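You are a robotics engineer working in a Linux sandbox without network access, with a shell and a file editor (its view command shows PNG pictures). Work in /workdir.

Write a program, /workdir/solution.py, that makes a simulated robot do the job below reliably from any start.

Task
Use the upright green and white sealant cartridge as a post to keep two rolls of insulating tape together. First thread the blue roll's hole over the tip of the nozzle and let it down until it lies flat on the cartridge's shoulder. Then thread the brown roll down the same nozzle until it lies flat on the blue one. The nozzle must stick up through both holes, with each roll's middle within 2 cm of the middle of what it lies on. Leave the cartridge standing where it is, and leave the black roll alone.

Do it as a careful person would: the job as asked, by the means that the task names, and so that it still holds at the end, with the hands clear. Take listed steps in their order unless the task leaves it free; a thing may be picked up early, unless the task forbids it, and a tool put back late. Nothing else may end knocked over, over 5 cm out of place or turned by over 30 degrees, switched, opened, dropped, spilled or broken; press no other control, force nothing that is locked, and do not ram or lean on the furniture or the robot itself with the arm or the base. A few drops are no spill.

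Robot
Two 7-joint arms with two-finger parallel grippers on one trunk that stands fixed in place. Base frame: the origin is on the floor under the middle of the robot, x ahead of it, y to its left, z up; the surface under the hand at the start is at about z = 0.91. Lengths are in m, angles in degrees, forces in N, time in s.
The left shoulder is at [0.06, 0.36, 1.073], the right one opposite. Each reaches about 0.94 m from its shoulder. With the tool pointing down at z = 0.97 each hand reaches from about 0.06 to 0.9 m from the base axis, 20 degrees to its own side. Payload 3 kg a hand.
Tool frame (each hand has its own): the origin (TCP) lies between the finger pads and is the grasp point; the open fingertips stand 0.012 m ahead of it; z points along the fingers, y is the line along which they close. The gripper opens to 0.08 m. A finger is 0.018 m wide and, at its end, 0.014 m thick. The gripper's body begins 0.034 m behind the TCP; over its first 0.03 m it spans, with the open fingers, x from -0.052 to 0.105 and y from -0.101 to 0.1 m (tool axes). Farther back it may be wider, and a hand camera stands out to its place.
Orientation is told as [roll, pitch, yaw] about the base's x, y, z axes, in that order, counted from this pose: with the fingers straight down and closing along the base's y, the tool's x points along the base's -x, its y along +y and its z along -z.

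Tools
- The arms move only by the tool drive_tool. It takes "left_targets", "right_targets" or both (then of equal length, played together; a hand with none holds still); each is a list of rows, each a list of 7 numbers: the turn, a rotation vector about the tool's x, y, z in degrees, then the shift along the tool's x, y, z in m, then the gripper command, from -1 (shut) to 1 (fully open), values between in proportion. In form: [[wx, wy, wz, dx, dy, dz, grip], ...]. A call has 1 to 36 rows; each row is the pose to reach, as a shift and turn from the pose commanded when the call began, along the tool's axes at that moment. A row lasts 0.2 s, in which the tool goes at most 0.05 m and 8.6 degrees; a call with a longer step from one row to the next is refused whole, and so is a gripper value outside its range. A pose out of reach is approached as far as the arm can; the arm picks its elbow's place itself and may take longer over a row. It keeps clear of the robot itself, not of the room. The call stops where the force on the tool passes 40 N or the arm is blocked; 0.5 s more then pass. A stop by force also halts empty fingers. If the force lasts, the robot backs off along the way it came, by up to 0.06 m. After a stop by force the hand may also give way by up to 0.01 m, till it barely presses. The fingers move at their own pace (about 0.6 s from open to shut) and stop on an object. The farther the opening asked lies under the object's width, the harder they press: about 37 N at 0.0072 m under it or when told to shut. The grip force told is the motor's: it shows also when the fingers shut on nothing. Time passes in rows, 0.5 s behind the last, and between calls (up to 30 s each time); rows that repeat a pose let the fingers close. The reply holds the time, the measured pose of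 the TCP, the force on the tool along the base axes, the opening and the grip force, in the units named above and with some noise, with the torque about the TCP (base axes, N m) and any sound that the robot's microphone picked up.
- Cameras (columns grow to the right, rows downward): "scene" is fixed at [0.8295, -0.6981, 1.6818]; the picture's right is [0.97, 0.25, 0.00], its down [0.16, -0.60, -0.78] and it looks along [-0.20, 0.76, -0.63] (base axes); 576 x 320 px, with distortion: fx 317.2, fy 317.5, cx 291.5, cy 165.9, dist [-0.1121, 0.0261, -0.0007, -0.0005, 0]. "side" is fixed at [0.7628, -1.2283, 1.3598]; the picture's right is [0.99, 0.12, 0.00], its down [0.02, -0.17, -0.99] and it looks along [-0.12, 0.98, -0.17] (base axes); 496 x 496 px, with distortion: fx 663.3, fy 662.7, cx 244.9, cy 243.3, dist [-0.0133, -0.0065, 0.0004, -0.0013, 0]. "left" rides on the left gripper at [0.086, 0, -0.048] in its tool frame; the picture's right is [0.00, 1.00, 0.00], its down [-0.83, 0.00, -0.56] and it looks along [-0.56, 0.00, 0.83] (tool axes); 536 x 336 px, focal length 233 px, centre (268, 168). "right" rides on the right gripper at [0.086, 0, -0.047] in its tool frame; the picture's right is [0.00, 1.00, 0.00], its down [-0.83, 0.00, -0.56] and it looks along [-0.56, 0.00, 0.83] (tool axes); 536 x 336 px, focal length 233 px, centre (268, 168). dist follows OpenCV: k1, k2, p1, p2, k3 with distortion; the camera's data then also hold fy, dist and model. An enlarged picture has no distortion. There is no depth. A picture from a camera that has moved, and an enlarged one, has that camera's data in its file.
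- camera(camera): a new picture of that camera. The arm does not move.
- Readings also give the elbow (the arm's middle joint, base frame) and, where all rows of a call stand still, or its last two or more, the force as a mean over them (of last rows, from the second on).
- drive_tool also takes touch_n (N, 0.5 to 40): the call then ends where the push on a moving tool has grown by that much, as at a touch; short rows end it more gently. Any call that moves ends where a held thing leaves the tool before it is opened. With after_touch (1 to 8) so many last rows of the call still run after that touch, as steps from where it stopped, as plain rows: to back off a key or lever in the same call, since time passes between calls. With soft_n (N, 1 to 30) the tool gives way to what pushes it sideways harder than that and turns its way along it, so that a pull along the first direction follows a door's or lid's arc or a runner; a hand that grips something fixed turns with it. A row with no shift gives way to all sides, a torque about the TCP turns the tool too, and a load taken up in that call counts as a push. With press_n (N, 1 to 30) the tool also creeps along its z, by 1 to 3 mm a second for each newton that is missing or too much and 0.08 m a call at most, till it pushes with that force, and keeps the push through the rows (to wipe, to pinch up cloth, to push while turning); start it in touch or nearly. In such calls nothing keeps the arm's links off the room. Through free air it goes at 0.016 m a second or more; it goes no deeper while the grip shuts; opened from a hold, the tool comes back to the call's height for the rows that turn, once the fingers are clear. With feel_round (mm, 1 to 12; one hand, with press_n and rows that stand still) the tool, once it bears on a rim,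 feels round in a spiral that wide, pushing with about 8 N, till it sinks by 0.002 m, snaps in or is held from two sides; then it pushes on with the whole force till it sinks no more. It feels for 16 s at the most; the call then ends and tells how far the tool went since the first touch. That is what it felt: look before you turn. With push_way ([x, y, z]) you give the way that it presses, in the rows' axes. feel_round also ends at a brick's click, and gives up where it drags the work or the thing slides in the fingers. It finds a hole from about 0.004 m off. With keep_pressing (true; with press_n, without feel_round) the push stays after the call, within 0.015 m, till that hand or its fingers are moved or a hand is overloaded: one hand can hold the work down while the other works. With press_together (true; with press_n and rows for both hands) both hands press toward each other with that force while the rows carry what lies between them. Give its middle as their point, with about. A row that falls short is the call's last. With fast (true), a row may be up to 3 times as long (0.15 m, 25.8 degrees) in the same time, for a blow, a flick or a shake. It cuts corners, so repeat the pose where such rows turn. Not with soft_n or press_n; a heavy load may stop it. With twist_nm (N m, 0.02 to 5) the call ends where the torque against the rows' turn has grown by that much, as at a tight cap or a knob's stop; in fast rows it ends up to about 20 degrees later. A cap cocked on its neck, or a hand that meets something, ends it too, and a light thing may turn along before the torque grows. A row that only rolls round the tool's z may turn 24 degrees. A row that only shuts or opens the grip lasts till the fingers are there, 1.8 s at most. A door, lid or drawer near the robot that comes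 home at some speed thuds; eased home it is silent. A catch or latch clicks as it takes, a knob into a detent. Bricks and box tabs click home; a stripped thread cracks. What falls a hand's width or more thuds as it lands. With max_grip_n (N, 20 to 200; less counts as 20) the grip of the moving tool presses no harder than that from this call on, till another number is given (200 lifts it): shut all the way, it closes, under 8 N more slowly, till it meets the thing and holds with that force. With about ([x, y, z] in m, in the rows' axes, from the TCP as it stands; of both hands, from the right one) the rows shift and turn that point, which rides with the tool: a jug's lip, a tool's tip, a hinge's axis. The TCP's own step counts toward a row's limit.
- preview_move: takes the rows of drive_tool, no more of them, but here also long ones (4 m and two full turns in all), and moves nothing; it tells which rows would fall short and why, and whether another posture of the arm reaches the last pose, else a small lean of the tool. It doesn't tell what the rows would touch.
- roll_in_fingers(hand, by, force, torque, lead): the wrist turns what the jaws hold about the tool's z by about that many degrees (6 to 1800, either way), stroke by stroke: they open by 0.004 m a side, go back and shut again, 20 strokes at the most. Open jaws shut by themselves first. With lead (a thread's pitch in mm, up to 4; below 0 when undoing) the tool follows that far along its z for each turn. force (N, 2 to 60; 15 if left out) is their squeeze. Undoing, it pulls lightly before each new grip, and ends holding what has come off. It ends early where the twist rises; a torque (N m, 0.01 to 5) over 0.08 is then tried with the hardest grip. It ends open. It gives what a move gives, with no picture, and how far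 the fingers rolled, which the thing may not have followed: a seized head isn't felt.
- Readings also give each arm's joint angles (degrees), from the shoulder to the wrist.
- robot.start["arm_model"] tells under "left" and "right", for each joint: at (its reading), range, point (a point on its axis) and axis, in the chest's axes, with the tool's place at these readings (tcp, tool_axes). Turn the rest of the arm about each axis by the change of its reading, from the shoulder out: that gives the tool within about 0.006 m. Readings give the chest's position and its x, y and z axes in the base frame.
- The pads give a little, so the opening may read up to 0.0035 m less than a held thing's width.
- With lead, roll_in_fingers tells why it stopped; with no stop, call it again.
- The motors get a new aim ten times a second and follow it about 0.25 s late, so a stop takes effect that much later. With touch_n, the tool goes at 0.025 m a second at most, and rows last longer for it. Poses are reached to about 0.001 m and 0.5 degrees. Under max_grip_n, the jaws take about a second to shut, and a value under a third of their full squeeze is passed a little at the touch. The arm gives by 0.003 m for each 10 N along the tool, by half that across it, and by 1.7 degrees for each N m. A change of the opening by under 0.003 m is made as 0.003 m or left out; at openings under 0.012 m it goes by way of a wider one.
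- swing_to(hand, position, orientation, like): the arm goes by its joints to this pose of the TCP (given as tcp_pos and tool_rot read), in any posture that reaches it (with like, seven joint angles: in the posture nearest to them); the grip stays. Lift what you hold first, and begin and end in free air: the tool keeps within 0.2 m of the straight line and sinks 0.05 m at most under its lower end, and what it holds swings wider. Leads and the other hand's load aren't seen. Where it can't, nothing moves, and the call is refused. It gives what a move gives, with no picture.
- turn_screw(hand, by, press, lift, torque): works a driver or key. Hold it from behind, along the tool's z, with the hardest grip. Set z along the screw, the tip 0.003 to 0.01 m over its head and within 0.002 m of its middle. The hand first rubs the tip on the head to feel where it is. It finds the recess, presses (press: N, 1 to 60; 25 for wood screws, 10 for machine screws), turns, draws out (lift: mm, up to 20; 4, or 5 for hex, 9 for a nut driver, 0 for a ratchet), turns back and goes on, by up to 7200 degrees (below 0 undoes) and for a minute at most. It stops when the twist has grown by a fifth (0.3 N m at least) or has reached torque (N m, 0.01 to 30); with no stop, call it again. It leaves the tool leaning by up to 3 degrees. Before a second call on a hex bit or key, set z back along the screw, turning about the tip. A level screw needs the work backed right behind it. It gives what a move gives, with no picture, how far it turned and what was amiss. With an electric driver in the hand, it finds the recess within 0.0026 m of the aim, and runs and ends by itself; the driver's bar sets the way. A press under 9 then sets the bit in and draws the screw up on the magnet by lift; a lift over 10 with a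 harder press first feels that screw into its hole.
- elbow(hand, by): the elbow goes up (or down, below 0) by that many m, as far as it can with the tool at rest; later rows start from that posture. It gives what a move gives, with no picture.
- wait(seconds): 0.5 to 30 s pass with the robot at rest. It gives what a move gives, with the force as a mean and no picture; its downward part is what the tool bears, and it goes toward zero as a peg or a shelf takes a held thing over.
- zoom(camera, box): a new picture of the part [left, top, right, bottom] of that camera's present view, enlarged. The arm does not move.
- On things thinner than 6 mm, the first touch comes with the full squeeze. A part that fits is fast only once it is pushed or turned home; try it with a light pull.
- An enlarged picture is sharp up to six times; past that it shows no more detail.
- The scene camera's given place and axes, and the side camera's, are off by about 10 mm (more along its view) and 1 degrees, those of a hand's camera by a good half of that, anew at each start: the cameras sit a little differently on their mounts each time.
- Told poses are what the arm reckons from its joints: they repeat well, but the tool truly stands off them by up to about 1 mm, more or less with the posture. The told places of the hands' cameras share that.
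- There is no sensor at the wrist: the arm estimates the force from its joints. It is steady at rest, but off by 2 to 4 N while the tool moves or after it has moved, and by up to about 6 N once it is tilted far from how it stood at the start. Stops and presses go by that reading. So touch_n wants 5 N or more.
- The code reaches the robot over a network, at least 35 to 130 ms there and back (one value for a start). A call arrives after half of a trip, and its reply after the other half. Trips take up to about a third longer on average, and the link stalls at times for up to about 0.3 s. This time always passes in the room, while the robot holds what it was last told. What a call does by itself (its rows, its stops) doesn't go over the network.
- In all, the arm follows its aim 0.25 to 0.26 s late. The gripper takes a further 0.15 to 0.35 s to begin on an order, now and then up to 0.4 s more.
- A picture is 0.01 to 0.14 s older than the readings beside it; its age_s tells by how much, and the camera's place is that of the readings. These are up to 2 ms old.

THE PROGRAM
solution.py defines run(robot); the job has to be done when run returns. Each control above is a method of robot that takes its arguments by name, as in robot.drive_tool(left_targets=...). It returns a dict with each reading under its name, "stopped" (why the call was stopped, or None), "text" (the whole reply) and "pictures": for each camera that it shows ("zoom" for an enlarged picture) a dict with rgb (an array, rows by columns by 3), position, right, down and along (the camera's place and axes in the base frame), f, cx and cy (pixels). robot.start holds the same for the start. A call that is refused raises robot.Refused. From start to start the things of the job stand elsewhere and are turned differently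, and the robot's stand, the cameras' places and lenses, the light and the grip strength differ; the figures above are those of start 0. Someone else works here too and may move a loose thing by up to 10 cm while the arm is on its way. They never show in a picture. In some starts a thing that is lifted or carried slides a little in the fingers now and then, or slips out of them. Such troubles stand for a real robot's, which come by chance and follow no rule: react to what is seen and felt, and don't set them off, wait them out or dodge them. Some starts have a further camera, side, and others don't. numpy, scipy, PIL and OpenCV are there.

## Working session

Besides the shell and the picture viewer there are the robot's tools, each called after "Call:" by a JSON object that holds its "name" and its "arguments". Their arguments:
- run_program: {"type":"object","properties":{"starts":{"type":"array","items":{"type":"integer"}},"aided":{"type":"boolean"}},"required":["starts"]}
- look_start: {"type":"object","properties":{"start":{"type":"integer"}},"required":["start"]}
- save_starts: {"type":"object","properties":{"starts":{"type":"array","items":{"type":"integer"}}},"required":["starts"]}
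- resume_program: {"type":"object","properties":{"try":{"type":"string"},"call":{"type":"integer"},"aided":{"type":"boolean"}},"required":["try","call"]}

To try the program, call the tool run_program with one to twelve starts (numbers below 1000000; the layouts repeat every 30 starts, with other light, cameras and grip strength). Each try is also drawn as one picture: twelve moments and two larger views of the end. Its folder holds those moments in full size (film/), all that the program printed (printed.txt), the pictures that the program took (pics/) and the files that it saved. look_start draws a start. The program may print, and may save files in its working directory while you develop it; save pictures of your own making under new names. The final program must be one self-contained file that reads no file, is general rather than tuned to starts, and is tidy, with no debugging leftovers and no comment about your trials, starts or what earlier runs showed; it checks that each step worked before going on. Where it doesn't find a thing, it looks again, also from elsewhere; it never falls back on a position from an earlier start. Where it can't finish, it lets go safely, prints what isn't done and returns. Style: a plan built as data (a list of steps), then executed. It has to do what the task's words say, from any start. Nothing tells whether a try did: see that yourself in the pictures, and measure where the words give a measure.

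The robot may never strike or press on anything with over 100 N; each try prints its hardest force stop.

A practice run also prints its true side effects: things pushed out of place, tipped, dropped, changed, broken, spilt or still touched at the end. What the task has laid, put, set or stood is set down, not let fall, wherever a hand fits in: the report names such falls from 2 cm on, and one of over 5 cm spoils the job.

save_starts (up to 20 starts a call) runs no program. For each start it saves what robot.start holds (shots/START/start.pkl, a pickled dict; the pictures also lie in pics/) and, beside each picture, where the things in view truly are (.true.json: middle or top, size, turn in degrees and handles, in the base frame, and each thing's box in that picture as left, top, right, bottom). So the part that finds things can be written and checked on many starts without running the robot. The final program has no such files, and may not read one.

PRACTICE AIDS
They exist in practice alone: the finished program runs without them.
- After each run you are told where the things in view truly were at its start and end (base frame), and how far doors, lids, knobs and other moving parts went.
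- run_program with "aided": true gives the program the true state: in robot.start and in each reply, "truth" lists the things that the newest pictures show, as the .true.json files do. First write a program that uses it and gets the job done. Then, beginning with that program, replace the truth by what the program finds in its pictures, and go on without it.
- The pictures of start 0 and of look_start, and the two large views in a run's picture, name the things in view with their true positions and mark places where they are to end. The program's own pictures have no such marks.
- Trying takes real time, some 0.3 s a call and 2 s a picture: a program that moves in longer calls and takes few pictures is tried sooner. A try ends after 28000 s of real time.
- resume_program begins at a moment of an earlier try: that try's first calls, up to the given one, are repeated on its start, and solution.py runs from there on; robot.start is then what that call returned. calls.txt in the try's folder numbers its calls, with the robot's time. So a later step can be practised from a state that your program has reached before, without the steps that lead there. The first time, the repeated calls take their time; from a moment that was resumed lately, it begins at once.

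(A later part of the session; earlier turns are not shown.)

```bash
cd /workdir && cat src/p5_job.py
```

```text
# ----------------------------------------------------------------------------------------------- the job

LONGEST_SWING = np.radians([40, 35, 40, 35, 45, 40, 120])
LOOKOUTS = [(0.42, -0.2), (0.15, -0.2), (0.3, -0.38), (0.5, -0.45), (0.1, -0.45)]
FOLDS = [(-50, -35), (-70, -35), (-90, -35), (-70, -10), (-95, -10)]
GLANCES = [(0, 12), (20, -12), (-40, 0), (20, -12), (0, 12)]
Tolerance = namedtuple("Tolerance", "offset tilt")
NEAT, PASSABLE = Tolerance(0.008, 5), Tolerance(0.016, 12)
MOST_SEATINGS = 3


def other(hand):
    return HANDS[1 - HANDS.index(hand)]


class Job:
    """The steps of the job, and what they know: the scene, the working hand, its transfer and what it holds."""

    def __init__(self, robot):
        self.rig, self.scene = Rig(robot), Scene()
        self.hand, self.transfer, self.held = HANDS[0], None, None
        self.engaged = self.seen_closely = False
        self.way_back, self.shunned, self.glances = [], [], list(GLANCES)
        self.seatings, self.done, self.random = Counter(), set(), np.random.default_rng(0)

    # ---- looking

    def observe_cartridge(self, view):
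        """Corrects the cartridge's place by a picture, and tells whether that showed it.

        Once it has been seen from close by, a far or high view counts only if it shows it somewhere else.
        """
        scene = self.scene
        here, around = (search_cartridge([view], scene.cartridge[:2], (reach, reach), 0.004) for reach in (0.016, 0.13))
        moved = around.share > max(0.4, 2 * here.share)
        xy, share = fit_cartridge(view, around.values if moved else scene.cartridge)
        close = view.eye[2] < SHOULDER_Z and apart(view.eye, xy) < 0.16
        if share >= LEAST_SHARE and (moved or close or view.tool and not self.seen_closely):
            scene.move_cartridge(xy)
            self.seen_closely = close
        return share >= LEAST_SHARE or here.share > 0.25

    def observe_roll(self, view, colour):
        """Corrects a loose roll's pose by a picture, and tells whether that showed it."""
        scene = self.scene
        fits = [follow_roll(view, scene.rolls[colour], colour, scene)] if colour in scene.rolls else []
        if not fits or fits[0].share < 0.8:
            fits.append(search_roll(view, colour, scene))
        roll, share = max(fits, key=by_share)
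        if share >= LEAST_SHARE:
            scene.rolls[colour] = roll
        return share >= LEAST_SHARE

    def observe(self, view, colour=None):
        """Corrects the scene by a picture of a hand's camera; tells which of the cartridge and this roll it showed."""
        scene = self.scene
        view.screening_rolls = list(scene.threaded.values())
        view.cartridge = scene.cartridge
        if self.held:
            view.screening_rolls.append(self.transfer.hold.roll(*view.tool[:2]))
        seen = {colour} if colour and self.observe_roll(view, colour) else set()
        view.screening_rolls += [scene.rolls[name] for name in seen if scene.rolls[name].on_post()]
        view.cartridge = None
        seen |= {"cartridge"} if self.observe_cartridge(view) else set()
        view.cartridge = scene.cartridge
        pose, share = fit_corner(view, scene.corner)
        if share >= LEAST_SHARE:
            scene.corner = Corner(*pose)
        if not self.held:
            scene.rolls.update({name: fit.values for name, fit in find_lying_rolls(view, scene.corner).items()
                                if name != colour and name not in scene.threaded})
        return seen

    def look(self, colour=None):
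        return self.observe(self.rig.view(self.hand), colour)

    def look_from_above(self, point, colour=None):
        """Looks at a point with the hand that gets there best."""
        for hand in (self.hand, other(self.hand)):
            posture = plan_lookout(self.space(hand, alone=True), point, self.rig.joints(hand))
            if posture is not None:
                self.bring(hand, posture)
                return self.look(colour)
        return set()

    def look_at_load(self):
        """Measures how the roll sits in the fingers now, and gives the picture."""
        view = self.rig.view(self.hand)
        self.check_load()
        hold, share = fit_hold(view, self.transfer.hold, self.held)
        if share >= 0.4:
            self.transfer = self.transfer._replace(hold=hold)
        elif self.transfer.threads():
            raise Setback(f"the {self.held} roll does not sit properly in the fingers")
        return view

    def check_load(self):
        if self.held and not self.rig.holds_roll(self.hand):
            colour, self.held = self.held, None
            raise Setback(f"the {colour} roll slipped out of the fingers")

    # ---- moving

    def space(self, hand, handled=None, alone=False, reserve=True):
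        other_arm = None if alone else self.rig.arms[other(hand)].balls(self.rig.joints(other(hand)))
        return Space(self.rig.arms[hand], self.scene, other_arm, handled, reserve)

    def travel(self, hand, goal):
        """Swings an empty hand to a posture along a clear route, in short parts. A hand near something backs off."""
        rig, route = self.rig, None
        if self.space(hand).clearance(rig.joints(hand)) < TRANSIT_CLEARANCE - 0.005:
            rig.glide(hand, self.space(hand).escape(rig.joints(hand), np.zeros(3)), pace=0.015)
        for _ in range(40):
            route = route or self.space(hand).route(rig.joints(hand), goal, self.random)
            if not route:
                break
            rest = route[0] - rig.joints(hand)
            parts = int(np.abs(rest / LONGEST_SWING).max()) + 1
            posture = rig.joints(hand) + rest / parts
            whole = rig.swing(hand, posture)
            if whole and parts == 1:
                route.pop(0)
                if not route:
                    return
            if whole and np.abs(rig.joints(hand) - posture).max() > 0.15:
                route = None
        self.shunned.append(goal)
        raise Setback(f"no clear route for the {hand} arm")

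    def bring(self, hand, posture):
        """Takes a hand to a posture as the working one. The other arm folds away unless it is behind the panel."""
        rig, idle = self.rig, other(hand)
        self.hand, joints = hand, rig.joints(idle)
        u, v, _ = self.scene.corner.local(rig.pose(idle)[0])
        folds = np.radians([[turn, back, 0, 110, 0, 100, np.degrees(joints[6])] for turn, back in FOLDS])
        gaps = self.space(idle)._replace(other_arm=rig.arms[hand].balls(posture)).clearance(folds)
        folded = folds[(np.minimum(gaps, 0.08) - 0.005 * np.linalg.norm(folds - joints, axis=1)).argmax()]
        if (u < 0 or v < 0) and np.abs(folded - joints).max() > 0.2:
            self.travel(idle, folded)
        self.travel(hand, posture)

    def aimed(self, wall_gap=0.0):
        """The transfer, ending at the seat's newest place if it leads there."""
        transfer, seat = self.transfer, self.scene.seat(wall_gap)
        if not transfer.threads():
            return transfer
        if apart(seat, transfer.middles[1]) > 0.03:
            raise Setback("the cartridge stands elsewhere now")
        return transfer._replace(middles=(transfer.middles[0], seat))

    def steer(self, colour, stop, wall_gap=0.0):
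        """Fits the rest of the transfer to the newest looks, and gives the tool's pose at this stop."""
        space = self.space(self.hand, colour, reserve=False)
        transfer = self.aimed(wall_gap).adjusted(space, self.rig.joints(self.hand), stop)
        if transfer is None:
            self.shunned.append(self.transfer.entry)
            raise Setback("the way on is not clear")
        self.transfer = transfer
        return transfer.pose(stop)

    def advance(self, move, pose, **manner):
        """Glides or feels its way on, and keeps the way back."""
        self.engaged = True
        self.way_back.append(self.rig.pose(self.hand))
        arrived = move(self.rig, self.hand, pose, **manner)
        self.check_load()
        if not arrived:
            self.shunned.append(self.transfer.entry)
            raise Setback(f"the {self.hand} hand met something on its way")

    def let_go(self, colour):
        """Opens the hand as far as there is room, and draws it back into free air."""
        rig, hand = self.rig, self.hand
        if self.held and rig.holds_roll(hand):
            self.scene.rolls[colour] = self.transfer.hold.roll(*rig.pose(hand))
        self.held = None
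        if self.engaged:
            space = self.space(hand, colour)
            rig.grip(hand, WIDEST if space.clearance(rig.joints(hand)) > 0 else NARROW + 0.003)
            position, axes = rig.pose(hand)
            rig.glide(hand, (position + offset(axes, 0.01, 0.022), axes), pace=0.01)
            wished = offset(axes, 0.12, 0.055) if position[2] > SHOULDER_Z else offset(axes, 0.08, 0.175)
            self.engaged = not rig.glide(hand, space.escape(rig.joints(hand), wished))
        if rig.openings[hand] != WIDEST:
            rig.grip(hand, WIDEST)

    def recover(self, colour):
        """After a setback: takes a held roll back to where it lay, and gets the hand clear."""
        if self.held:
            for pose in self.way_back[:0:-1]:
                if self.rig.holds_roll(self.hand):
                    self.rig.glide(self.hand, pose, pace=0.015)
            if self.rig.holds_roll(self.hand):
                self.rig.feel(self.hand, self.transfer.pose(GRASP))
        self.let_go(colour)

    def accept(self, colour, tolerance):
        """Counts a roll as threaded if it lies flat and centred on what is beneath it."""
        scene, roll = self.scene, self.scene.rolls[colour]
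        beneath = [scene.cartridge, *(middle for middle, _ in scene.threaded.values())][-1]
        if (apart(roll.middle, beneath) > tolerance.offset or roll.tilt() > tolerance.tilt
                or abs(roll.middle[2] - scene.seat()[2]) > ROLL_H / 2):
            raise Setback(f"the {colour} roll does not lie flat and centred on its seat")
        scene.threaded[colour] = scene.rolls.pop(colour)
        self.done.add(colour)

    # ---- the steps of the plan

    def survey(self, subject):
        """Finds the cartridge, the furniture and the rolls, and aligns the fixed camera with the hands' ones."""
        rig, scene = self.rig, self.scene
        fixed, *views = (rig.view(camera) for camera in ("scene", *HANDS))
        xy, score = search_cartridge([fixed, *views])
        scene.cartridge, scene.corner = np.append(xy, COUNTER_Z), search_corner([fixed, *views], xy)
        views.sort(key=lambda view: -apart(view.eye, xy))
        corners = [fit_corner(view, scene.corner, first=True) for view in views]
        best_share = max(corners, key=by_share).share
        scene.corner = Corner(*np.mean([pose for pose, share in corners if share >= 0.7 * best_share], 0))
        scene.rolls = {}
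        seen = set().union(*(self.observe(view) for view in views))
        if score < 0.5 or not seen or best_share < 0.3:
            self.glance()
            raise Setback("the cartridge and the counter are not to be made out")
        guess, score = search_cartridge([fixed], scene.cartridge[:2], (0.06, 0.06), 0.004)
        if score > 0.4:
            shift = np.append(scene.cartridge[:2] - fit_cartridge(fixed, guess).values, 0)
            rig.mounts["scene"].append(np.append(shift @ fixed.axes, np.zeros(3)))
        self.done.add(subject)

    def glance(self):
        """Turns both hands where they are, for another view."""
        yaw, pitch = np.radians(self.glances.pop(0) if self.glances else (0, 0))
        for hand in HANDS:
            position, axes = self.rig.pose(hand)
            self.rig.glide(hand, (position, turned(yaw * UP) @ axes @ turned([0, pitch, 0])), touch_n=TOUCH_N)

    def find(self, colour):
        """Looks for the roll unless its place is known: from here, with the fixed camera, then from above."""
        scene = self.scene
        if colour in scene.rolls or colour in self.look(colour) or self.observe_roll(self.rig.view("scene"), colour):
            return
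        for point in [scene.corner.place(u, v) for u, v in LOOKOUTS] + [scene.seat() - 0.12 * UP]:
            if colour in self.look_from_above(point, colour):
                return
        raise Setback(f"the {colour} roll is not to be seen")

    def choose(self, colour):
        """Chooses hand, hold and way. Where there is none, it first looks closer, then plans without reserve."""
        for reserve, point in ((True, None), (True, self.scene.rolls[colour].middle),
                               (False, self.scene.seat() - 0.12 * UP)):
            if point is not None:
                self.look_from_above(point, colour)
            planners = [Planner(self.space(hand, colour, True, reserve), self.rig.joints(hand), self.shunned, hold)
                        for hand in HANDS for hold in HOLDS]
            self.transfer = plan_pass(planners, self.scene, colour)
            if self.transfer:
                return
        if not self.scene.rolls[colour].on_post():
            del self.scene.rolls[colour]
            raise Setback(f"neither hand can take the {colour} roll to the nozzle")
        self.accept(colour, PASSABLE)

    def approach(self, colour):
        """Brings the open fingers to the roll, with a new look at every stop."""
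        self.bring(self.transfer.hand, self.transfer.entry)
        for stop in (HOVER, NEAR, GRASP):
            seen = self.look(colour)
            if stop == GRASP and "cartridge" not in seen:
                self.observe_cartridge(self.rig.view("scene"))
            if stop != HOVER and colour not in seen:
                del self.scene.rolls[colour]
                raise Setback(f"the {colour} roll is not where it was")
            roll = self.scene.rolls[colour]
            if (np.linalg.norm(roll.middle - self.transfer.middles[0]) > (0.006 if stop == GRASP else 0.035)
                    or abs(roll.up @ self.transfer.frames[0][:, 2]) < np.cos(np.radians(15))):
                raise Setback(f"the {colour} roll lies differently now")
            self.transfer = self.transfer.starting_at(roll)
            if stop != GRASP:
                self.advance(Rig.glide, self.steer(colour, stop))
        self.advance(Rig.feel, self.steer(colour, GRASP), margin=0.003)

    def slide(self, colour):
        """Draws the roll along the counter to a better place, by the finger in its hole."""
        del self.scene.rolls[colour]
        self.advance(Rig.glide, self.steer(colour, LAID), pace=0.008)
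        self.scene.rolls[colour] = self.transfer.hold.roll(*self.rig.pose(self.hand))._replace(up=UP)
        self.let_go(colour)

    def grasp(self, colour):
        self.rig.grip(self.hand, SQUEEZE)
        del self.scene.rolls[colour]
        if not self.rig.holds_roll(self.hand):
            raise Setback(f"the fingers did not close on the {colour} roll")
        self.held, self.way_back = colour, []

    def carry(self, colour):
        """Carries the roll low over the counter, to its new place or to the foot of the cartridge."""
        self.advance(Rig.glide, self.transfer.pose(LIFT), pace=0.012)
        self.look_at_load()
        self.advance(Rig.glide, self.steer(colour, FOOT))

    def thread(self, colour):
        """Raises the roll beside the cartridge, and brings its hole over the nozzle's tip."""
        if "cartridge" not in self.observe(self.look_at_load()) and not self.observe_cartridge(self.rig.view("scene")):
            raise Setback("the cartridge is not to be seen")
        self.advance(Rig.glide, self.steer(colour, TOP, wall_gap=0.003))
        self.advance(Rig.glide, self.transfer.pose(OVER_TIP))
        view = self.look_at_load()
        view.screening_rolls = [self.transfer.hold.roll(*view.tool[:2])]
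        xy, share = fit_nozzle(view, self.scene.cartridge)
        if share > 0.7:
            self.scene.move_cartridge(xy)
            self.seen_closely = True
        position, axes = self.steer(colour, LAID, wall_gap=0.002)
        self.advance(Rig.feel, (position + RESEAT_LIFT * UP, axes))

    def set_down(self, colour):
        """Lets the roll down the last bit, till it rests, and lets go."""
        self.look_at_load()
        self.advance(Rig.feel, self.aimed().pose(LAID), margin=0.007)
        self.let_go(colour)

    def inspect(self, colour):
        if colour not in self.look(colour):
            del self.scene.rolls[colour]
            raise Setback(f"the {colour} roll is not where it was left")

    def judge(self, colour):
        """A roll that lies askew on the nozzle gets seated anew, a few times at the most."""
        self.seatings[colour] += 1
        self.accept(colour, NEAT if self.seatings[colour] < MOST_SEATINGS else PASSABLE)


# ---------------------------------------------------------------------------------------------- the plan

# A stage is taken in passes till its subject is done. A step that names kinds of transfer belongs to those alone.
Stage = namedtuple("Stage", "goal subject steps most_passes")
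Step = namedtuple("Step", "action kinds", defaults=[None])
ROLL_STEPS = [Step(Job.find),
              Step(Job.choose),
              Step(Job.approach),
              Step(Job.slide, {"slide"}),
              Step(Job.grasp, {"shift", "thread", "reseat"}),
              Step(Job.carry, {"shift", "thread", "reseat"}),
              Step(Job.thread, {"thread"}),
              Step(Job.set_down, {"shift", "thread", "reseat"}),
              Step(Job.inspect),
              Step(Job.judge, {"thread", "reseat"})]
PLAN = [Stage("find the cartridge", "cartridge", [Step(Job.survey)], 6),
        Stage("thread the blue roll onto the nozzle", "blue", ROLL_STEPS, 16),
        Stage("thread the brown roll onto the blue one", "brown", ROLL_STEPS, 16)]


def run_pass(job, stage):
    """Takes a stage's steps in turn. After a setback the hand is empty and clear, ready for another pass."""
    try:
        for action, kinds in stage.steps:
            if stage.subject not in job.done and (kinds is None or job.transfer.kind() in kinds):
                action(job, stage.subject)
    except (Setback, job.rig.robot.Refused) as setback:
        print(f"Setback: {setback}")
        job.recover(stage.subject)


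def run(robot):
    job = Job(robot)
    for index, stage in enumerate(PLAN):
        for _ in range(stage.most_passes):
            if stage.subject not in job.done:
                run_pass(job, stage)
        if stage.subject not in job.done:
            print("Not done:", "; ".join(later.goal for later in PLAN[index:]))
            return
    print("Done: both rolls lie on the cartridge, with the nozzle through their holes.")
```

```bash
cd /workdir && cat src/p2_plan.py
```

```text
# ---------------------------------------------------------------------------------------- planning moves

TRANSIT_CLEARANCE, SWING_DRIFT = 0.035, 0.015
CARRY_HEIGHT, RESEAT_LIFT = 0.035, 0.012
THREADING_TILTS, SHIFTING_TILTS, HOOKING_TILTS = (42, 47, 52, 56), (-33, -28, -14, 0, 15, 30), (0, 15, 29, 33)
EASY_COST, RELAY_COST, HOOKING_COST = 19, 7, 8
by_cost = attrgetter("cost")


def ahead_of(axes):
    """The level direction in which the fingers point; it fades out as they come to point straight down."""
    level = axes[..., 2] * [1, 1, 0]
    return level / np.maximum(np.linalg.norm(level, axis=-1, keepdims=True), 0.6)


# A place of the hand near a roll's: so far back, up and to the left, and leaning and turned by so many degrees.
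Stop = namedtuple("Stop", "back rise lean side turn", defaults=[0.0] * 5)


def offset(axes, back, rise, side=0.0):
    ahead, (back, rise, side) = ahead_of(axes), (np.expand_dims(length, -1) for length in (back, rise, side))
    return rise * UP - back * ahead + side * np.cross(UP, ahead)


class Hold(namedtuple("Hold", "tilt middle")):
    """A roll in the fingers: the tool's tilt at which it is level, and its middle in tool axes."""

    @classmethod
    def deepest(cls, tilt):
        """The hold on a lying roll, as deep as the fingertips and the hand's underside allow."""
        sine, cosine = np.sin(np.radians(tilt)), np.cos(np.radians(tilt))
        height = max(0.012 * cosine + 0.009 * abs(sine) + 0.001, 0.052 * sine - 0.047 * cosine + 0.0025)
        return cls(tilt, np.array([0.003 * sine, 0, ROLL_H / 2 - height]) @ aim(tilt))

    @classmethod
    def hooking(cls, tilt, side):
        """The open hand with the finger on this side in the hole of a lying roll, to slide it along the counter."""
        shift = np.array([0.003 * np.sin(np.radians(tilt)), side * (WIDEST / 2 + 0.007), -0.006])
        return cls(tilt, cls.deepest(tilt).middle + shift @ aim(tilt))

    def hooks(self):
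        return abs(self.middle[1]) > HOLE_R

    def suits(self, roll):
        return not self.hooks() or roll.middle[2] < COUNTER_Z + 0.6 * ROLL_H

    def cost(self):
        """The farther the roll's middle hangs below the TCP, the less of the pads is on the roll."""
        return HOOKING_COST if self.hooks() else -1000 * (aim(self.tilt) @ self.middle)[2]

    def roll(self, position, axes):
        return Roll(position + axes @ self.middle, axes @ aim(self.tilt)[2])

    def tool_pose(self, middle, frames, stops):
        """The tool's pose at a stop from the one that has the roll at this middle and frame."""
        back, rise, lean, side, turn = np.transpose(stops)
        axes = about_z(turn) @ frames @ aim(self.tilt + lean)
        return middle + offset(axes, back, rise, side) - axes @ self.middle, axes


HOLDS = ([Hold.deepest(tilt) for tilt in THREADING_TILTS + SHIFTING_TILTS]
         + [Hold.hooking(tilt, side) for tilt in HOOKING_TILTS for side in (1, -1)])


class Space(namedtuple("Space", "arm scene other_arm handled reserve opening", defaults=[WIDEST])):
    """The free space of one arm among the furniture, the things, the other arm and the trunk.

    The roll that is being handled is no obstacle. Plans keep a reserve, which corrections on the way may use up.
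    """

    def gaps(self, joints):
        """For each posture the least gap to anything else, of the arm's links and of the hand."""
        scene, (middles, radii) = self.scene, self.arm.balls(joints.reshape(-1, 7), self.opening)
        ball = np.arange(len(radii))
        x, y, z = middles.transpose(2, 0, 1)
        u, v, _ = scene.corner.local(middles).transpose(2, 0, 1)

        def outside(*overshoots):
            return np.sqrt(sum(np.maximum(overshoot, 0) ** 2 for overshoot in overshoots))

        def to_post(at, radius, top):
            return outside(np.hypot(x - at[0], y - at[1]) - radius, z - top)

        def to_roll(middle, up):
            return to_post(middle, ROLL_R, middle[2] + half_height(up))

        to_counter = outside(-u, z - COUNTER_Z)
        skimming = (ball >= FIRST_HAND_BALL + len(BODY_BALLS)) & (to_counter > radii - 0.002)
        working = (ball >= len(radii) - 2 * len(FINGER_BALLS)) & bool(self.handled)
        to_mount = outside(np.hypot(x - RIGHT_SHOULDER[0], np.abs(y) + RIGHT_SHOULDER[1]), z - RIGHT_SHOULDER[2])
        gaps = [outside(-u, -v, v - PANEL_THICKNESS), COUNTER_DEPTH - u, to_counter + 0.02 * skimming,
                outside(-u, v + TRAY_FROM_PANEL, z - TRAY_Z), outside(-u - 0.1, 0.55 - v), z - 0.8,
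                np.hypot(x + 0.14, y) - 0.08, np.where(ball >= FIRST_FOREARM_BALL, to_mount - 0.13, 1),
                to_post(scene.cartridge, TUBE_R, SHOULDER_Z), to_post(scene.cartridge, NOZZLE_R / 2, TIP_Z)]
        gaps += [to_roll(*roll) for colour, roll in scene.rolls.items() if colour != self.handled]
        gaps += [np.where(working, 1, to_roll(*roll)) for roll in scene.threaded.values()]
        if self.other_arm is not None:
            others, other_radii = self.other_arm
            gaps.append((cdist(middles.reshape(-1, 3), others[0]) - other_radii - 0.02).min(1).reshape(x.shape))
        return np.minimum.reduceat(np.min(gaps, 0) - radii, [0, FIRST_HAND_BALL], 1).reshape(*joints.shape[:-1], 2)

    def clearance(self, joints, drift=0.0):
        """The least gap for each posture, if the links may drift so far."""
        return (self.gaps(joints) - [drift, 0]).min(-1)

    def strain(self, paths):
        """A cost for each path: small gaps, joints near their ends and a stretched elbow; inf if unusable."""
        gap = self.clearance(paths).min(1)
        spare = np.degrees(np.minimum(paths - JOINT_LOW, JOINT_HIGH - paths).min((1, 2)))
        bend = np.degrees(paths[..., 3].min(1))
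        cost = (4 * np.exp(-np.maximum(gap, -0.01) / 0.002) + 8 * np.maximum(1 - gap / 0.02, 0) ** 2
                + np.maximum(1 - gap / 0.06, 0) + 6 * np.maximum((62 - bend) / 27, 0) ** 2
                + 8 * np.exp(-np.maximum(spare, 0) / 4) + 4 * np.maximum(1 - spare / 22, 0) ** 2)
        least_gap, least_spare, least_bend = (0.001, 4, 33) if self.reserve else (-0.002, 0, 30)
        usable = (gap > least_gap) & (spare > least_spare) & (bend > least_bend)
        return np.where(usable, cost, np.inf)

    def swing_strain(self, postures, joints):
        """A cost for swinging from the present joints to each of these postures."""
        return (0.5 * np.linalg.norm(postures - joints, axis=1) + 3 * oddness(postures)
                + 4 * np.maximum(1 - self.clearance(postures, SWING_DRIFT) / TRANSIT_CLEARANCE, 0) ** 2)

    def trace(self, joints, poses):
        """The postures in which straight moves from these through tool poses end, and the cost of each path."""
        path, missed = [joints[:, None]], False
        for position, axes in poses:
            tcp, tool_axes = self.arm.tool(path[-1][:, -1])
            turn = Rotation.from_matrix(axes @ tool_axes.transpose(0, 2, 1)).magnitude()
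            steps = int(max(np.linalg.norm(position - tcp, axis=1).max() / 0.025, turn.max() / 0.12)) + 2
            leg, miss = self.arm.follow(path[-1][:, -1], position, axes, steps)
            path.append(leg)
            missed = missed | (miss > 0.001)
        path = np.concatenate(path, 1)
        travel = np.abs(np.diff(path, axis=1)).max(2).sum(1)
        return path[:, -1], np.where(missed, np.inf, self.strain(path[:, 1:]) + travel)

    def escape(self, joints, wished):
        """The tool's pose after the best straight move into free air, near a wished shift and never downward."""
        position, axes = self.arm.tool(joints)
        detours = 0.04 * np.mgrid[-3:4, -3:4, -4:3].reshape(3, -1).T
        detours = detours[(wished + detours)[:, 2] >= 0]
        goals = position + wished + detours
        paths, miss = self.arm.follow(np.tile(joints, (len(goals), 1)), goals, axes, 12)
        gaps, spare = self.clearance(paths), np.minimum(paths - JOINT_LOW, JOINT_HIGH - paths).min((1, 2))
        cost = (np.maximum(min(self.clearance(joints), 0.02) - gaps.min(1), 0) * 1000 + miss * 1000
                + np.maximum(TRANSIT_CLEARANCE - gaps[:, -1], 0) * 200 + np.maximum(0.1 - spare, 0) * 50
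                + np.linalg.norm(detours, axis=1) * 20)
        return goals[cost.argmin()], axes[0]

    def route(self, start, goal, random):
        """Postures whose straight joint-space links lead clear of everything to the goal, or None."""
        ends = np.array([start, goal])
        end_gaps = self.gaps(ends)

        def passable(a, b, wanted):
            """The postures from a toward b up to the first that comes too near something."""
            line = np.linspace(a, b, int(np.abs(b - a).max() / 0.035) + 2)
            near_ends = (end_gaps - 0.002 + 0.06 * cdist(line, ends)[..., None]).min(1)
            good = ((self.gaps(line) >= np.minimum(near_ends, [wanted + SWING_DRIFT, wanted])).all(1)
                    & (oddness(line) <= oddness(ends).max() + 0.1))
            return line if good.all() else line[:good.argmin()]

        def linked(a, b, wanted):
            return np.allclose(passable(a, b, wanted)[-1:].sum(0), b)

        def grow(tree, target, wanted):
            nearest = min(tree, key=lambda branch: np.abs(branch[-1] - target).sum())
            line = passable(nearest[-1], target, wanted)
            if len(line) < 2:
                return None
            tree.append(nearest + [line[-1]])
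            return tree[-1]

        for wanted in TRANSIT_CLEARANCE / np.array([1, 2, 4]):
            if linked(start, goal, wanted):
                return [goal]
            trees, routes = ([[start]], [[goal]]), []
            for attempt in range(1000):
                side = int(len(trees[1]) < len(trees[0]))
                near = random.choice([branch[-1] for branch in trees[side]])
                target = near + random.random() ** 2 * (ends[1 - side] - near) + random.normal(0, 0.4, 7)
                one = grow(trees[side], np.clip(target, JOINT_LOW + 0.25, JOINT_HIGH - 0.25), wanted)
                two = one and grow(trees[1 - side], one[-1], wanted)
                if two and np.allclose(one[-1], two[-1]):
                    chain_of_postures = (one + two[-2::-1])[::1 - 2 * side]
                    routes.append(shortened(chain_of_postures, lambda a, b: linked(a, b, wanted)))
                    if len(routes) == 5:
                        break
            if routes:
                return min(routes, key=lambda r: np.linalg.norm(np.diff(r, axis=0), axis=1).sum())[1:]
        return None


def oddness(joints):
    """How far a posture leans back or hangs its elbow out; a swing lands true only where this is small."""
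    degrees = np.degrees(joints)
    return np.maximum(-42 - degrees[..., 1], 0) / 10 + np.maximum(np.abs(degrees[..., 2]) - 70, 0) / 15


def shortened(postures, linked):
    """A route without the postures that can be skipped."""
    kept, index = [postures[0]], 0
    while index < len(postures) - 1:
        index = next((k for k in range(len(postures) - 1, index + 1, -1) if linked(kept[-1], postures[k])),
                     index + 1)
        kept.append(postures[index])
    return kept


# ------------------------------------------------------------------------------- planning a roll's transfer
# A transfer is a chain of straight moves through stops. Up to LIFT they count from where the roll lies,
# from FOOT on from where it is to go. Each choice of stops comes with a cost.

ENTRY, HOVER, NEAR, GRASP, LIFT, FOOT, TOP, OVER_TIP, LAID = *range(8), -1
COUNTER_APPROACHES = [(0, [Stop(0.1, 0.24), Stop(0.04, 0.08), Stop(0.012, 0.028)]),
                      (1, [Stop(0.02, 0.24), Stop(0.01, 0.08), Stop(0, 0.028)]),
                      (2, [Stop(0.04, 0.12), Stop(0.02, 0.07), Stop(0, 0.028)])]
POST_APPROACHES = [(0, [Stop(0.125, 0.09), Stop(0.06, 0.05), Stop(0.015, 0.025)]),
                   (2, [Stop(0.06, 0.1, 10), Stop(0.03, 0.06, 5), Stop(0.015, 0.025)])]
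CROOKED_APPROACHES = [(4, [Stop(*np.multiply(share, (back, rise, 0, side, turn))) for share in (1, 0.45)]
                       + [Stop(0, 0.028)])
                      for back in (-0.04, 0.01, 0.06) for rise in (0.13, 0.22) for side in (-0.08, -0.03, 0.03, 0.08)
                      for turn in (-15, 0, 15)]


def threading_choices(seat):
    """The ways over the nozzle's tip, and the places beside the cartridge from which the roll rises there.

    At the limit of reach the roll passes the tip leaning back, lower and a little short of the axis.
    """
    tip, low = TIP_Z + ROLL_H / 2 - seat[2], COUNTER_Z + ROLL_H / 2 + CARRY_HEIGHT - seat[2]
    tops = [(0, 0.016, 0), (0.003, 0.011, 9), (0.006, 0.006, 17), (0.008, 0.003, 22)]
    return ([(lean / 6, [Stop(0.075, tip + over, lean), Stop(short, tip + over, lean)]) for short, over, lean in tops],
            [(30 * (extra + back - 0.09), [Stop(back, low + extra)])
             for back in (0.09, 0.15) for extra in (0, 0.06, 0.14, 0.24)])


class Paths(namedtuple("Paths", "cost joints frames stops")):
    """Transfers that are traced backward from their end, many at once; joints is the earliest posture so far."""

    @classmethod
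    def holding(cls, space, hold, roll, shortfalls=(0,)):
        """The postures in which the hand has this hold on a roll, or stops so far short; finer ones if few."""
        frames = roll.frames()
        frames = frames[(frames @ aim(hold.tilt))[:, 2, 2] < -0.1]
        stops = np.tile([Stop(short) for short in shortfalls], (len(frames), 1))
        frames = np.repeat(frames, len(shortfalls), 0)
        for step in (4, 1):
            joints, pose = space.arm.postures(*hold.tool_pose(roll.middle, frames, stops), step)
            cost = space.strain(joints[:, None]) + oddness(joints) if len(joints) else np.zeros(0)
            if not 0 < np.isfinite(cost).sum() < 60:
                break
        return cls(cost + 1200 * stops[pose, 0], joints, frames[pose, None], stops[pose, None])

    def some(self, index):
        return Paths(*(column[index] for column in self))

    def best(self, count, grain=0.3):
        """The cheapest usable ones from all headings, without those whose posture is nearly that of a cheaper one."""
        order = np.argsort(self.cost)[:np.isfinite(self.cost).sum()]
        _, first = np.unique(np.round(self.joints[order] / grain), axis=0, return_index=True)
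        paths = self.some(order[np.sort(first)])
        sector = np.arctan2(paths.frames[:, 0, 1, 0], paths.frames[:, 0, 0, 0]) // 0.5
        rank = np.cumsum(sector[:, None] == np.unique(sector), 0)[sector[:, None] == np.unique(sector)]
        return paths.some(np.argsort(paths.cost + 40 * rank / count)[:count])

    def preceded(self, space, hold, middle, choices):
        """Each path with each choice of earlier stops."""
        if not len(self.cost):
            return self
        path, choice = np.divmod(np.arange(len(self.cost) * len(choices)), len(choices))
        paths, (price, stops) = self.some(path), (np.array(column, float)[choice] for column in zip(*choices))
        joints, cost = space.trace(paths.joints, [hold.tool_pose(middle, paths.frames[:, 0], stop)
                                                  for stop in stops.transpose(1, 0, 2)[::-1]])
        return Paths(paths.cost + cost + price, joints, paths.frames, np.concatenate([stops, paths.stops], 1))


class Transfer(namedtuple("Transfer", "cost hand hold entry middles frames stops")):
    """How a hand takes a roll from one middle to another, beginning with a swing to the entry posture."""

    def pose(self, stop):
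        site = int(stop >= FOOT or stop == LAID)
        return self.hold.tool_pose(self.middles[site], self.frames[site], self.stops[stop])

    def threads(self):
        return Roll(self.middles[1], UP).on_post()

    def kind(self):
        if self.threads():
            return "thread" if len(self.stops) > OVER_TIP else "reseat"
        return "slide" if self.hold.hooks() else "shift"

    def starting_at(self, roll):
        """The same transfer for a roll that lies a little differently."""
        old = self.frames[0][:, 2]
        frame = tipped(old, roll.up * np.copysign(1, roll.up @ old)) @ self.frames[0]
        return self._replace(middles=(roll.middle, self.middles[1]), frames=[frame, self.frames[1]])

    def adjusted(self, space, joints, stop):
        """The transfer with its headings and last lean trimmed for the rest of the way from this stop on; or None."""
        turns = range(-12, 13, 3)
        options = (turns, turns, [0]) if HOVER <= stop <= NEAR else ([0], turns, (0, 2, 4))
        pick, lay, lean = np.array(list(product(*options))).T
        frames = np.stack([self.frames[0] @ about_z(pick), self.frames[1] @ about_z(lay)])
        stops = np.repeat(self.stops[:, None], len(lean), 1)
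        stops[LAID, :, Stop._fields.index("lean")] = lean
        trials = self._replace(frames=frames, stops=stops)
        joints, cost = np.tile(joints, (len(lean), 1)), 0.1 * (np.abs(pick) + np.abs(lay)) + 1.5 * lean
        for index in range(stop % len(stops), len(stops)):
            opening = WIDEST if index <= GRASP or self.hold.hooks() else NARROW
            joints, strain = space._replace(opening=opening).trace(joints, [trials.pose(index)])
            cost = cost + strain
        best = cost.argmin()
        return self._replace(frames=frames[:, best], stops=stops[:, best]) if np.isfinite(cost[best]) else None


def cheapest(transfers):
    return min(filter(None, transfers), key=by_cost, default=None)


def carry_cost(scene, start, feet):
    """A cost for carrying a roll straight from a start to each foot: past the cartridge, and over the counter."""
    line = np.linspace(np.broadcast_to(start, feet.shape), feet, 24, axis=1)
    gap, (u, v, _) = apart(line, scene.cartridge).min(1), scene.corner.local(feet).T
    brushes = gap < min(ROLL_R + TUBE_R + 0.015, apart(start, scene.cartridge) - 0.001)
    overhang = np.maximum(0.07 - u, 0) + np.maximum(0.05 - TRAY_FROM_PANEL - v, 0)
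    return np.where(brushes & (start[2] < LABEL_Z[2]), np.inf, 3 * apart(start, feet) + 60 * overhang)


class Planner(namedtuple("Planner", "space joints shunned hold")):
    """Plans transfers with one hold for an arm that stands at these joints, away from entries that failed."""

    def least_cost(self, paths):
        return paths.cost.min(initial=np.inf) + self.hold.cost()

    def arrivals(self, from_post):
        """The best paths from the foot of the way to the seat on the cartridge."""
        space, seat = self.space._replace(opening=NARROW), self.space.scene.seat()
        paths = Paths.holding(space, self.hold, Roll(seat, UP), (0, 0.003)).best(200, 0.08)
        for choices in [[(0, [Stop(0, RESEAT_LIFT)])]] if from_post else threading_choices(seat):
            paths = paths.preceded(space, self.hold, seat, choices).best(60)
        return paths

    def entries(self, roll, grasps):
        """The best paths from free air that lead to these grasps."""
        space, hold = self.space, self.hold
        paths = grasps.preceded(space, hold, roll.middle, POST_APPROACHES if roll.on_post() else COUNTER_APPROACHES)
        if not np.isfinite(paths.cost).any():
            paths = grasps.best(15, 0.1).preceded(space, hold, roll.middle, CROOKED_APPROACHES)
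        paths = paths.best(120, 0.01)
        if not len(paths.cost):
            return paths
        cost = paths.cost + space.swing_strain(paths.joints, self.joints) + hold.cost()
        for entry in self.shunned:
            cost += 3 * np.maximum(1 - np.linalg.norm(paths.joints - entry, axis=1) / 0.6, 0)
        return paths._replace(cost=cost)

    def threading(self, roll, arrivals):
        """The best transfer of a roll that ends in one of these arrivals, or None."""
        space, hold = self.space, self.hold
        grasps = Paths.holding(space, hold, roll).best(400, 0.12) if len(arrivals.cost) else arrivals
        if not len(grasps.cost):
            return None
        feet = hold.roll(*space.arm.tool(arrivals.joints)).middle
        arrivals = arrivals._replace(cost=arrivals.cost + carry_cost(space.scene, roll.middle, feet))
        promise = arrivals.cost[:, None] + grasps.cost + 2 * cdist(arrivals.joints, grasps.joints)
        promise += 0.25 * promise.argsort(1).argsort(1)
        arrival, grasp = np.unravel_index(np.argsort(promise, None)[:240], promise.shape)
        paths = arrivals.some(arrival)
        paths = paths._replace(frames=np.concatenate([grasps.frames[grasp], paths.frames], 1))
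        lift = Stop(0, RESEAT_LIFT if roll.on_post() else CARRY_HEIGHT)
        paths = self.entries(roll, paths.preceded(space, hold, roll.middle, [(0, [Stop(), lift])]).best(40, 0.15))
        return cheapest(Transfer(cost, space.arm.hand, hold, entry, (roll.middle, space.scene.seat()), frames, stops)
                        for cost, entry, frames, stops in zip(*paths))

    def shiftings(self, roll, entries, spots):
        """For each spot on the counter, the best transfer of a roll there from one of these entries, or None."""
        scene, turns = self.space.scene, np.arange(-60, 61, 15)
        entry, turn = np.divmod(np.arange(len(entries.cost) * len(turns)), len(turns))
        cost, joints, frames, stops = entries.some(entry)
        frames = np.stack([frames[:, 0], about_z(turns[turn]) @ tipped(frames[:, 0, :, 2], UP) @ frames[:, 0]])
        lift = Stop() if self.hold.hooks() else Stop(0, CARRY_HEIGHT)
        stops = np.concatenate([stops, np.tile([lift, lift, Stop()], (len(entry), 1, 1))], 1).transpose(1, 0, 2)
        trials = Transfer(cost, self.space.arm.hand, self.hold, joints, (roll.middle, None), frames, stops)
        lifted, taking = self.space.trace(joints, map(trials.pose, range(HOVER, FOOT)))
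        for spot in spots:
            room = scene.room(np.linspace(roll.middle, spot, 24), self.space.handled)
            if self.hold.hooks() and room.min() < min(room[0] - 0.001, 0.015):
                yield None
                continue
            trials = trials._replace(middles=(roll.middle, spot))
            _, carrying = self.space.trace(lifted, map(trials.pose, (FOOT, LAID)))
            total = cost + np.maximum(taking, carrying) + carry_cost(scene, roll.middle, spot[None])
            k = total.argmin()
            best = trials._replace(cost=total[k], entry=joints[k], frames=frames[:, k], stops=stops[:, k])
            yield best if np.isfinite(best.cost) else None


def free_spots(scene, colour):
    """Free places on the counter for a roll, on a spiral out from where it lies."""
    angle, distance = 2.4 * np.arange(200), np.geomspace(0.035, 0.33, 200)
    x, y, _ = scene.rolls[colour].middle
    spots = np.column_stack([x + distance * np.cos(angle), y + distance * np.sin(angle),
                             np.full(200, COUNTER_Z + ROLL_H / 2)])
    return spots[(scene.room(spots, colour) > 0.015) & (scene.corner.local(spots)[:, 0] > 0.05)]


def plan_pass(planners, scene, colour):
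    """The best transfer of a roll: onto the nozzle or, where it lies awkwardly, to a better place first."""
    roll = scene.rolls[colour]
    ways = [(planner, planner.arrivals(roll.on_post())) for planner in planners if planner.hold.tilt in THREADING_TILTS]

    def threading(source):
        return cheapest(planner.threading(source, arrivals) for planner, arrivals in ways)

    def takings(source):
        """The entries for the few holds that suit a roll best."""
        grasps = sorted(((planner, Paths.holding(planner.space, planner.hold, source)) for planner in planners
                         if planner.hold.suits(source)), key=lambda pair: Planner.least_cost(*pair))
        return [(planner, planner.entries(source, paths.best(40, 0.1)).best(20, 0.1)) for planner, paths in grasps[:4]]

    def outlook(source):
        """The cost of threading a roll from there or, failing that, of shifting it once more."""
        direct = threading(source)
        return direct.cost if direct else 3 * RELAY_COST + min(Planner.least_cost(*pair) for pair in takings(source))

    best = threading(roll)
    limit = best.cost - RELAY_COST if best else np.inf
    good_enough = max(EASY_COST, min(Planner.least_cost(*way) for way in ways) + RELAY_COST)
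    if roll.on_post() or limit <= good_enough:
        return best
    spots = free_spots(scene, colour)
    shifts = [planner.shiftings(roll, entries, spots) for planner, entries in takings(roll) if len(entries.cost)]
    for shift in filter(None, map(cheapest, zip(*shifts))):
        if shift.cost < limit:
            cost = np.hypot(shift.cost, outlook(Roll(shift.middles[1], UP)))
            best, limit = (shift, cost) if cost < limit else (best, limit)
        good_enough += 0.15
        if limit <= good_enough:
            break
    return best


def plan_lookout(space, point, joints):
    """The best posture from which the hand's camera looks down on a point, or None."""
    poses = Hold.deepest(45).tool_pose(point, about_z(HEADINGS[::4]), Stop(0.1, 0.22))
    postures, _ = space.arm.postures(*poses, step=8)
    if not len(postures):
        return None
    cost = space.strain(postures[:, None]) + 2 * space.swing_strain(postures, joints)
    return postures[cost.argmin()] if np.isfinite(cost.min()) else None
```

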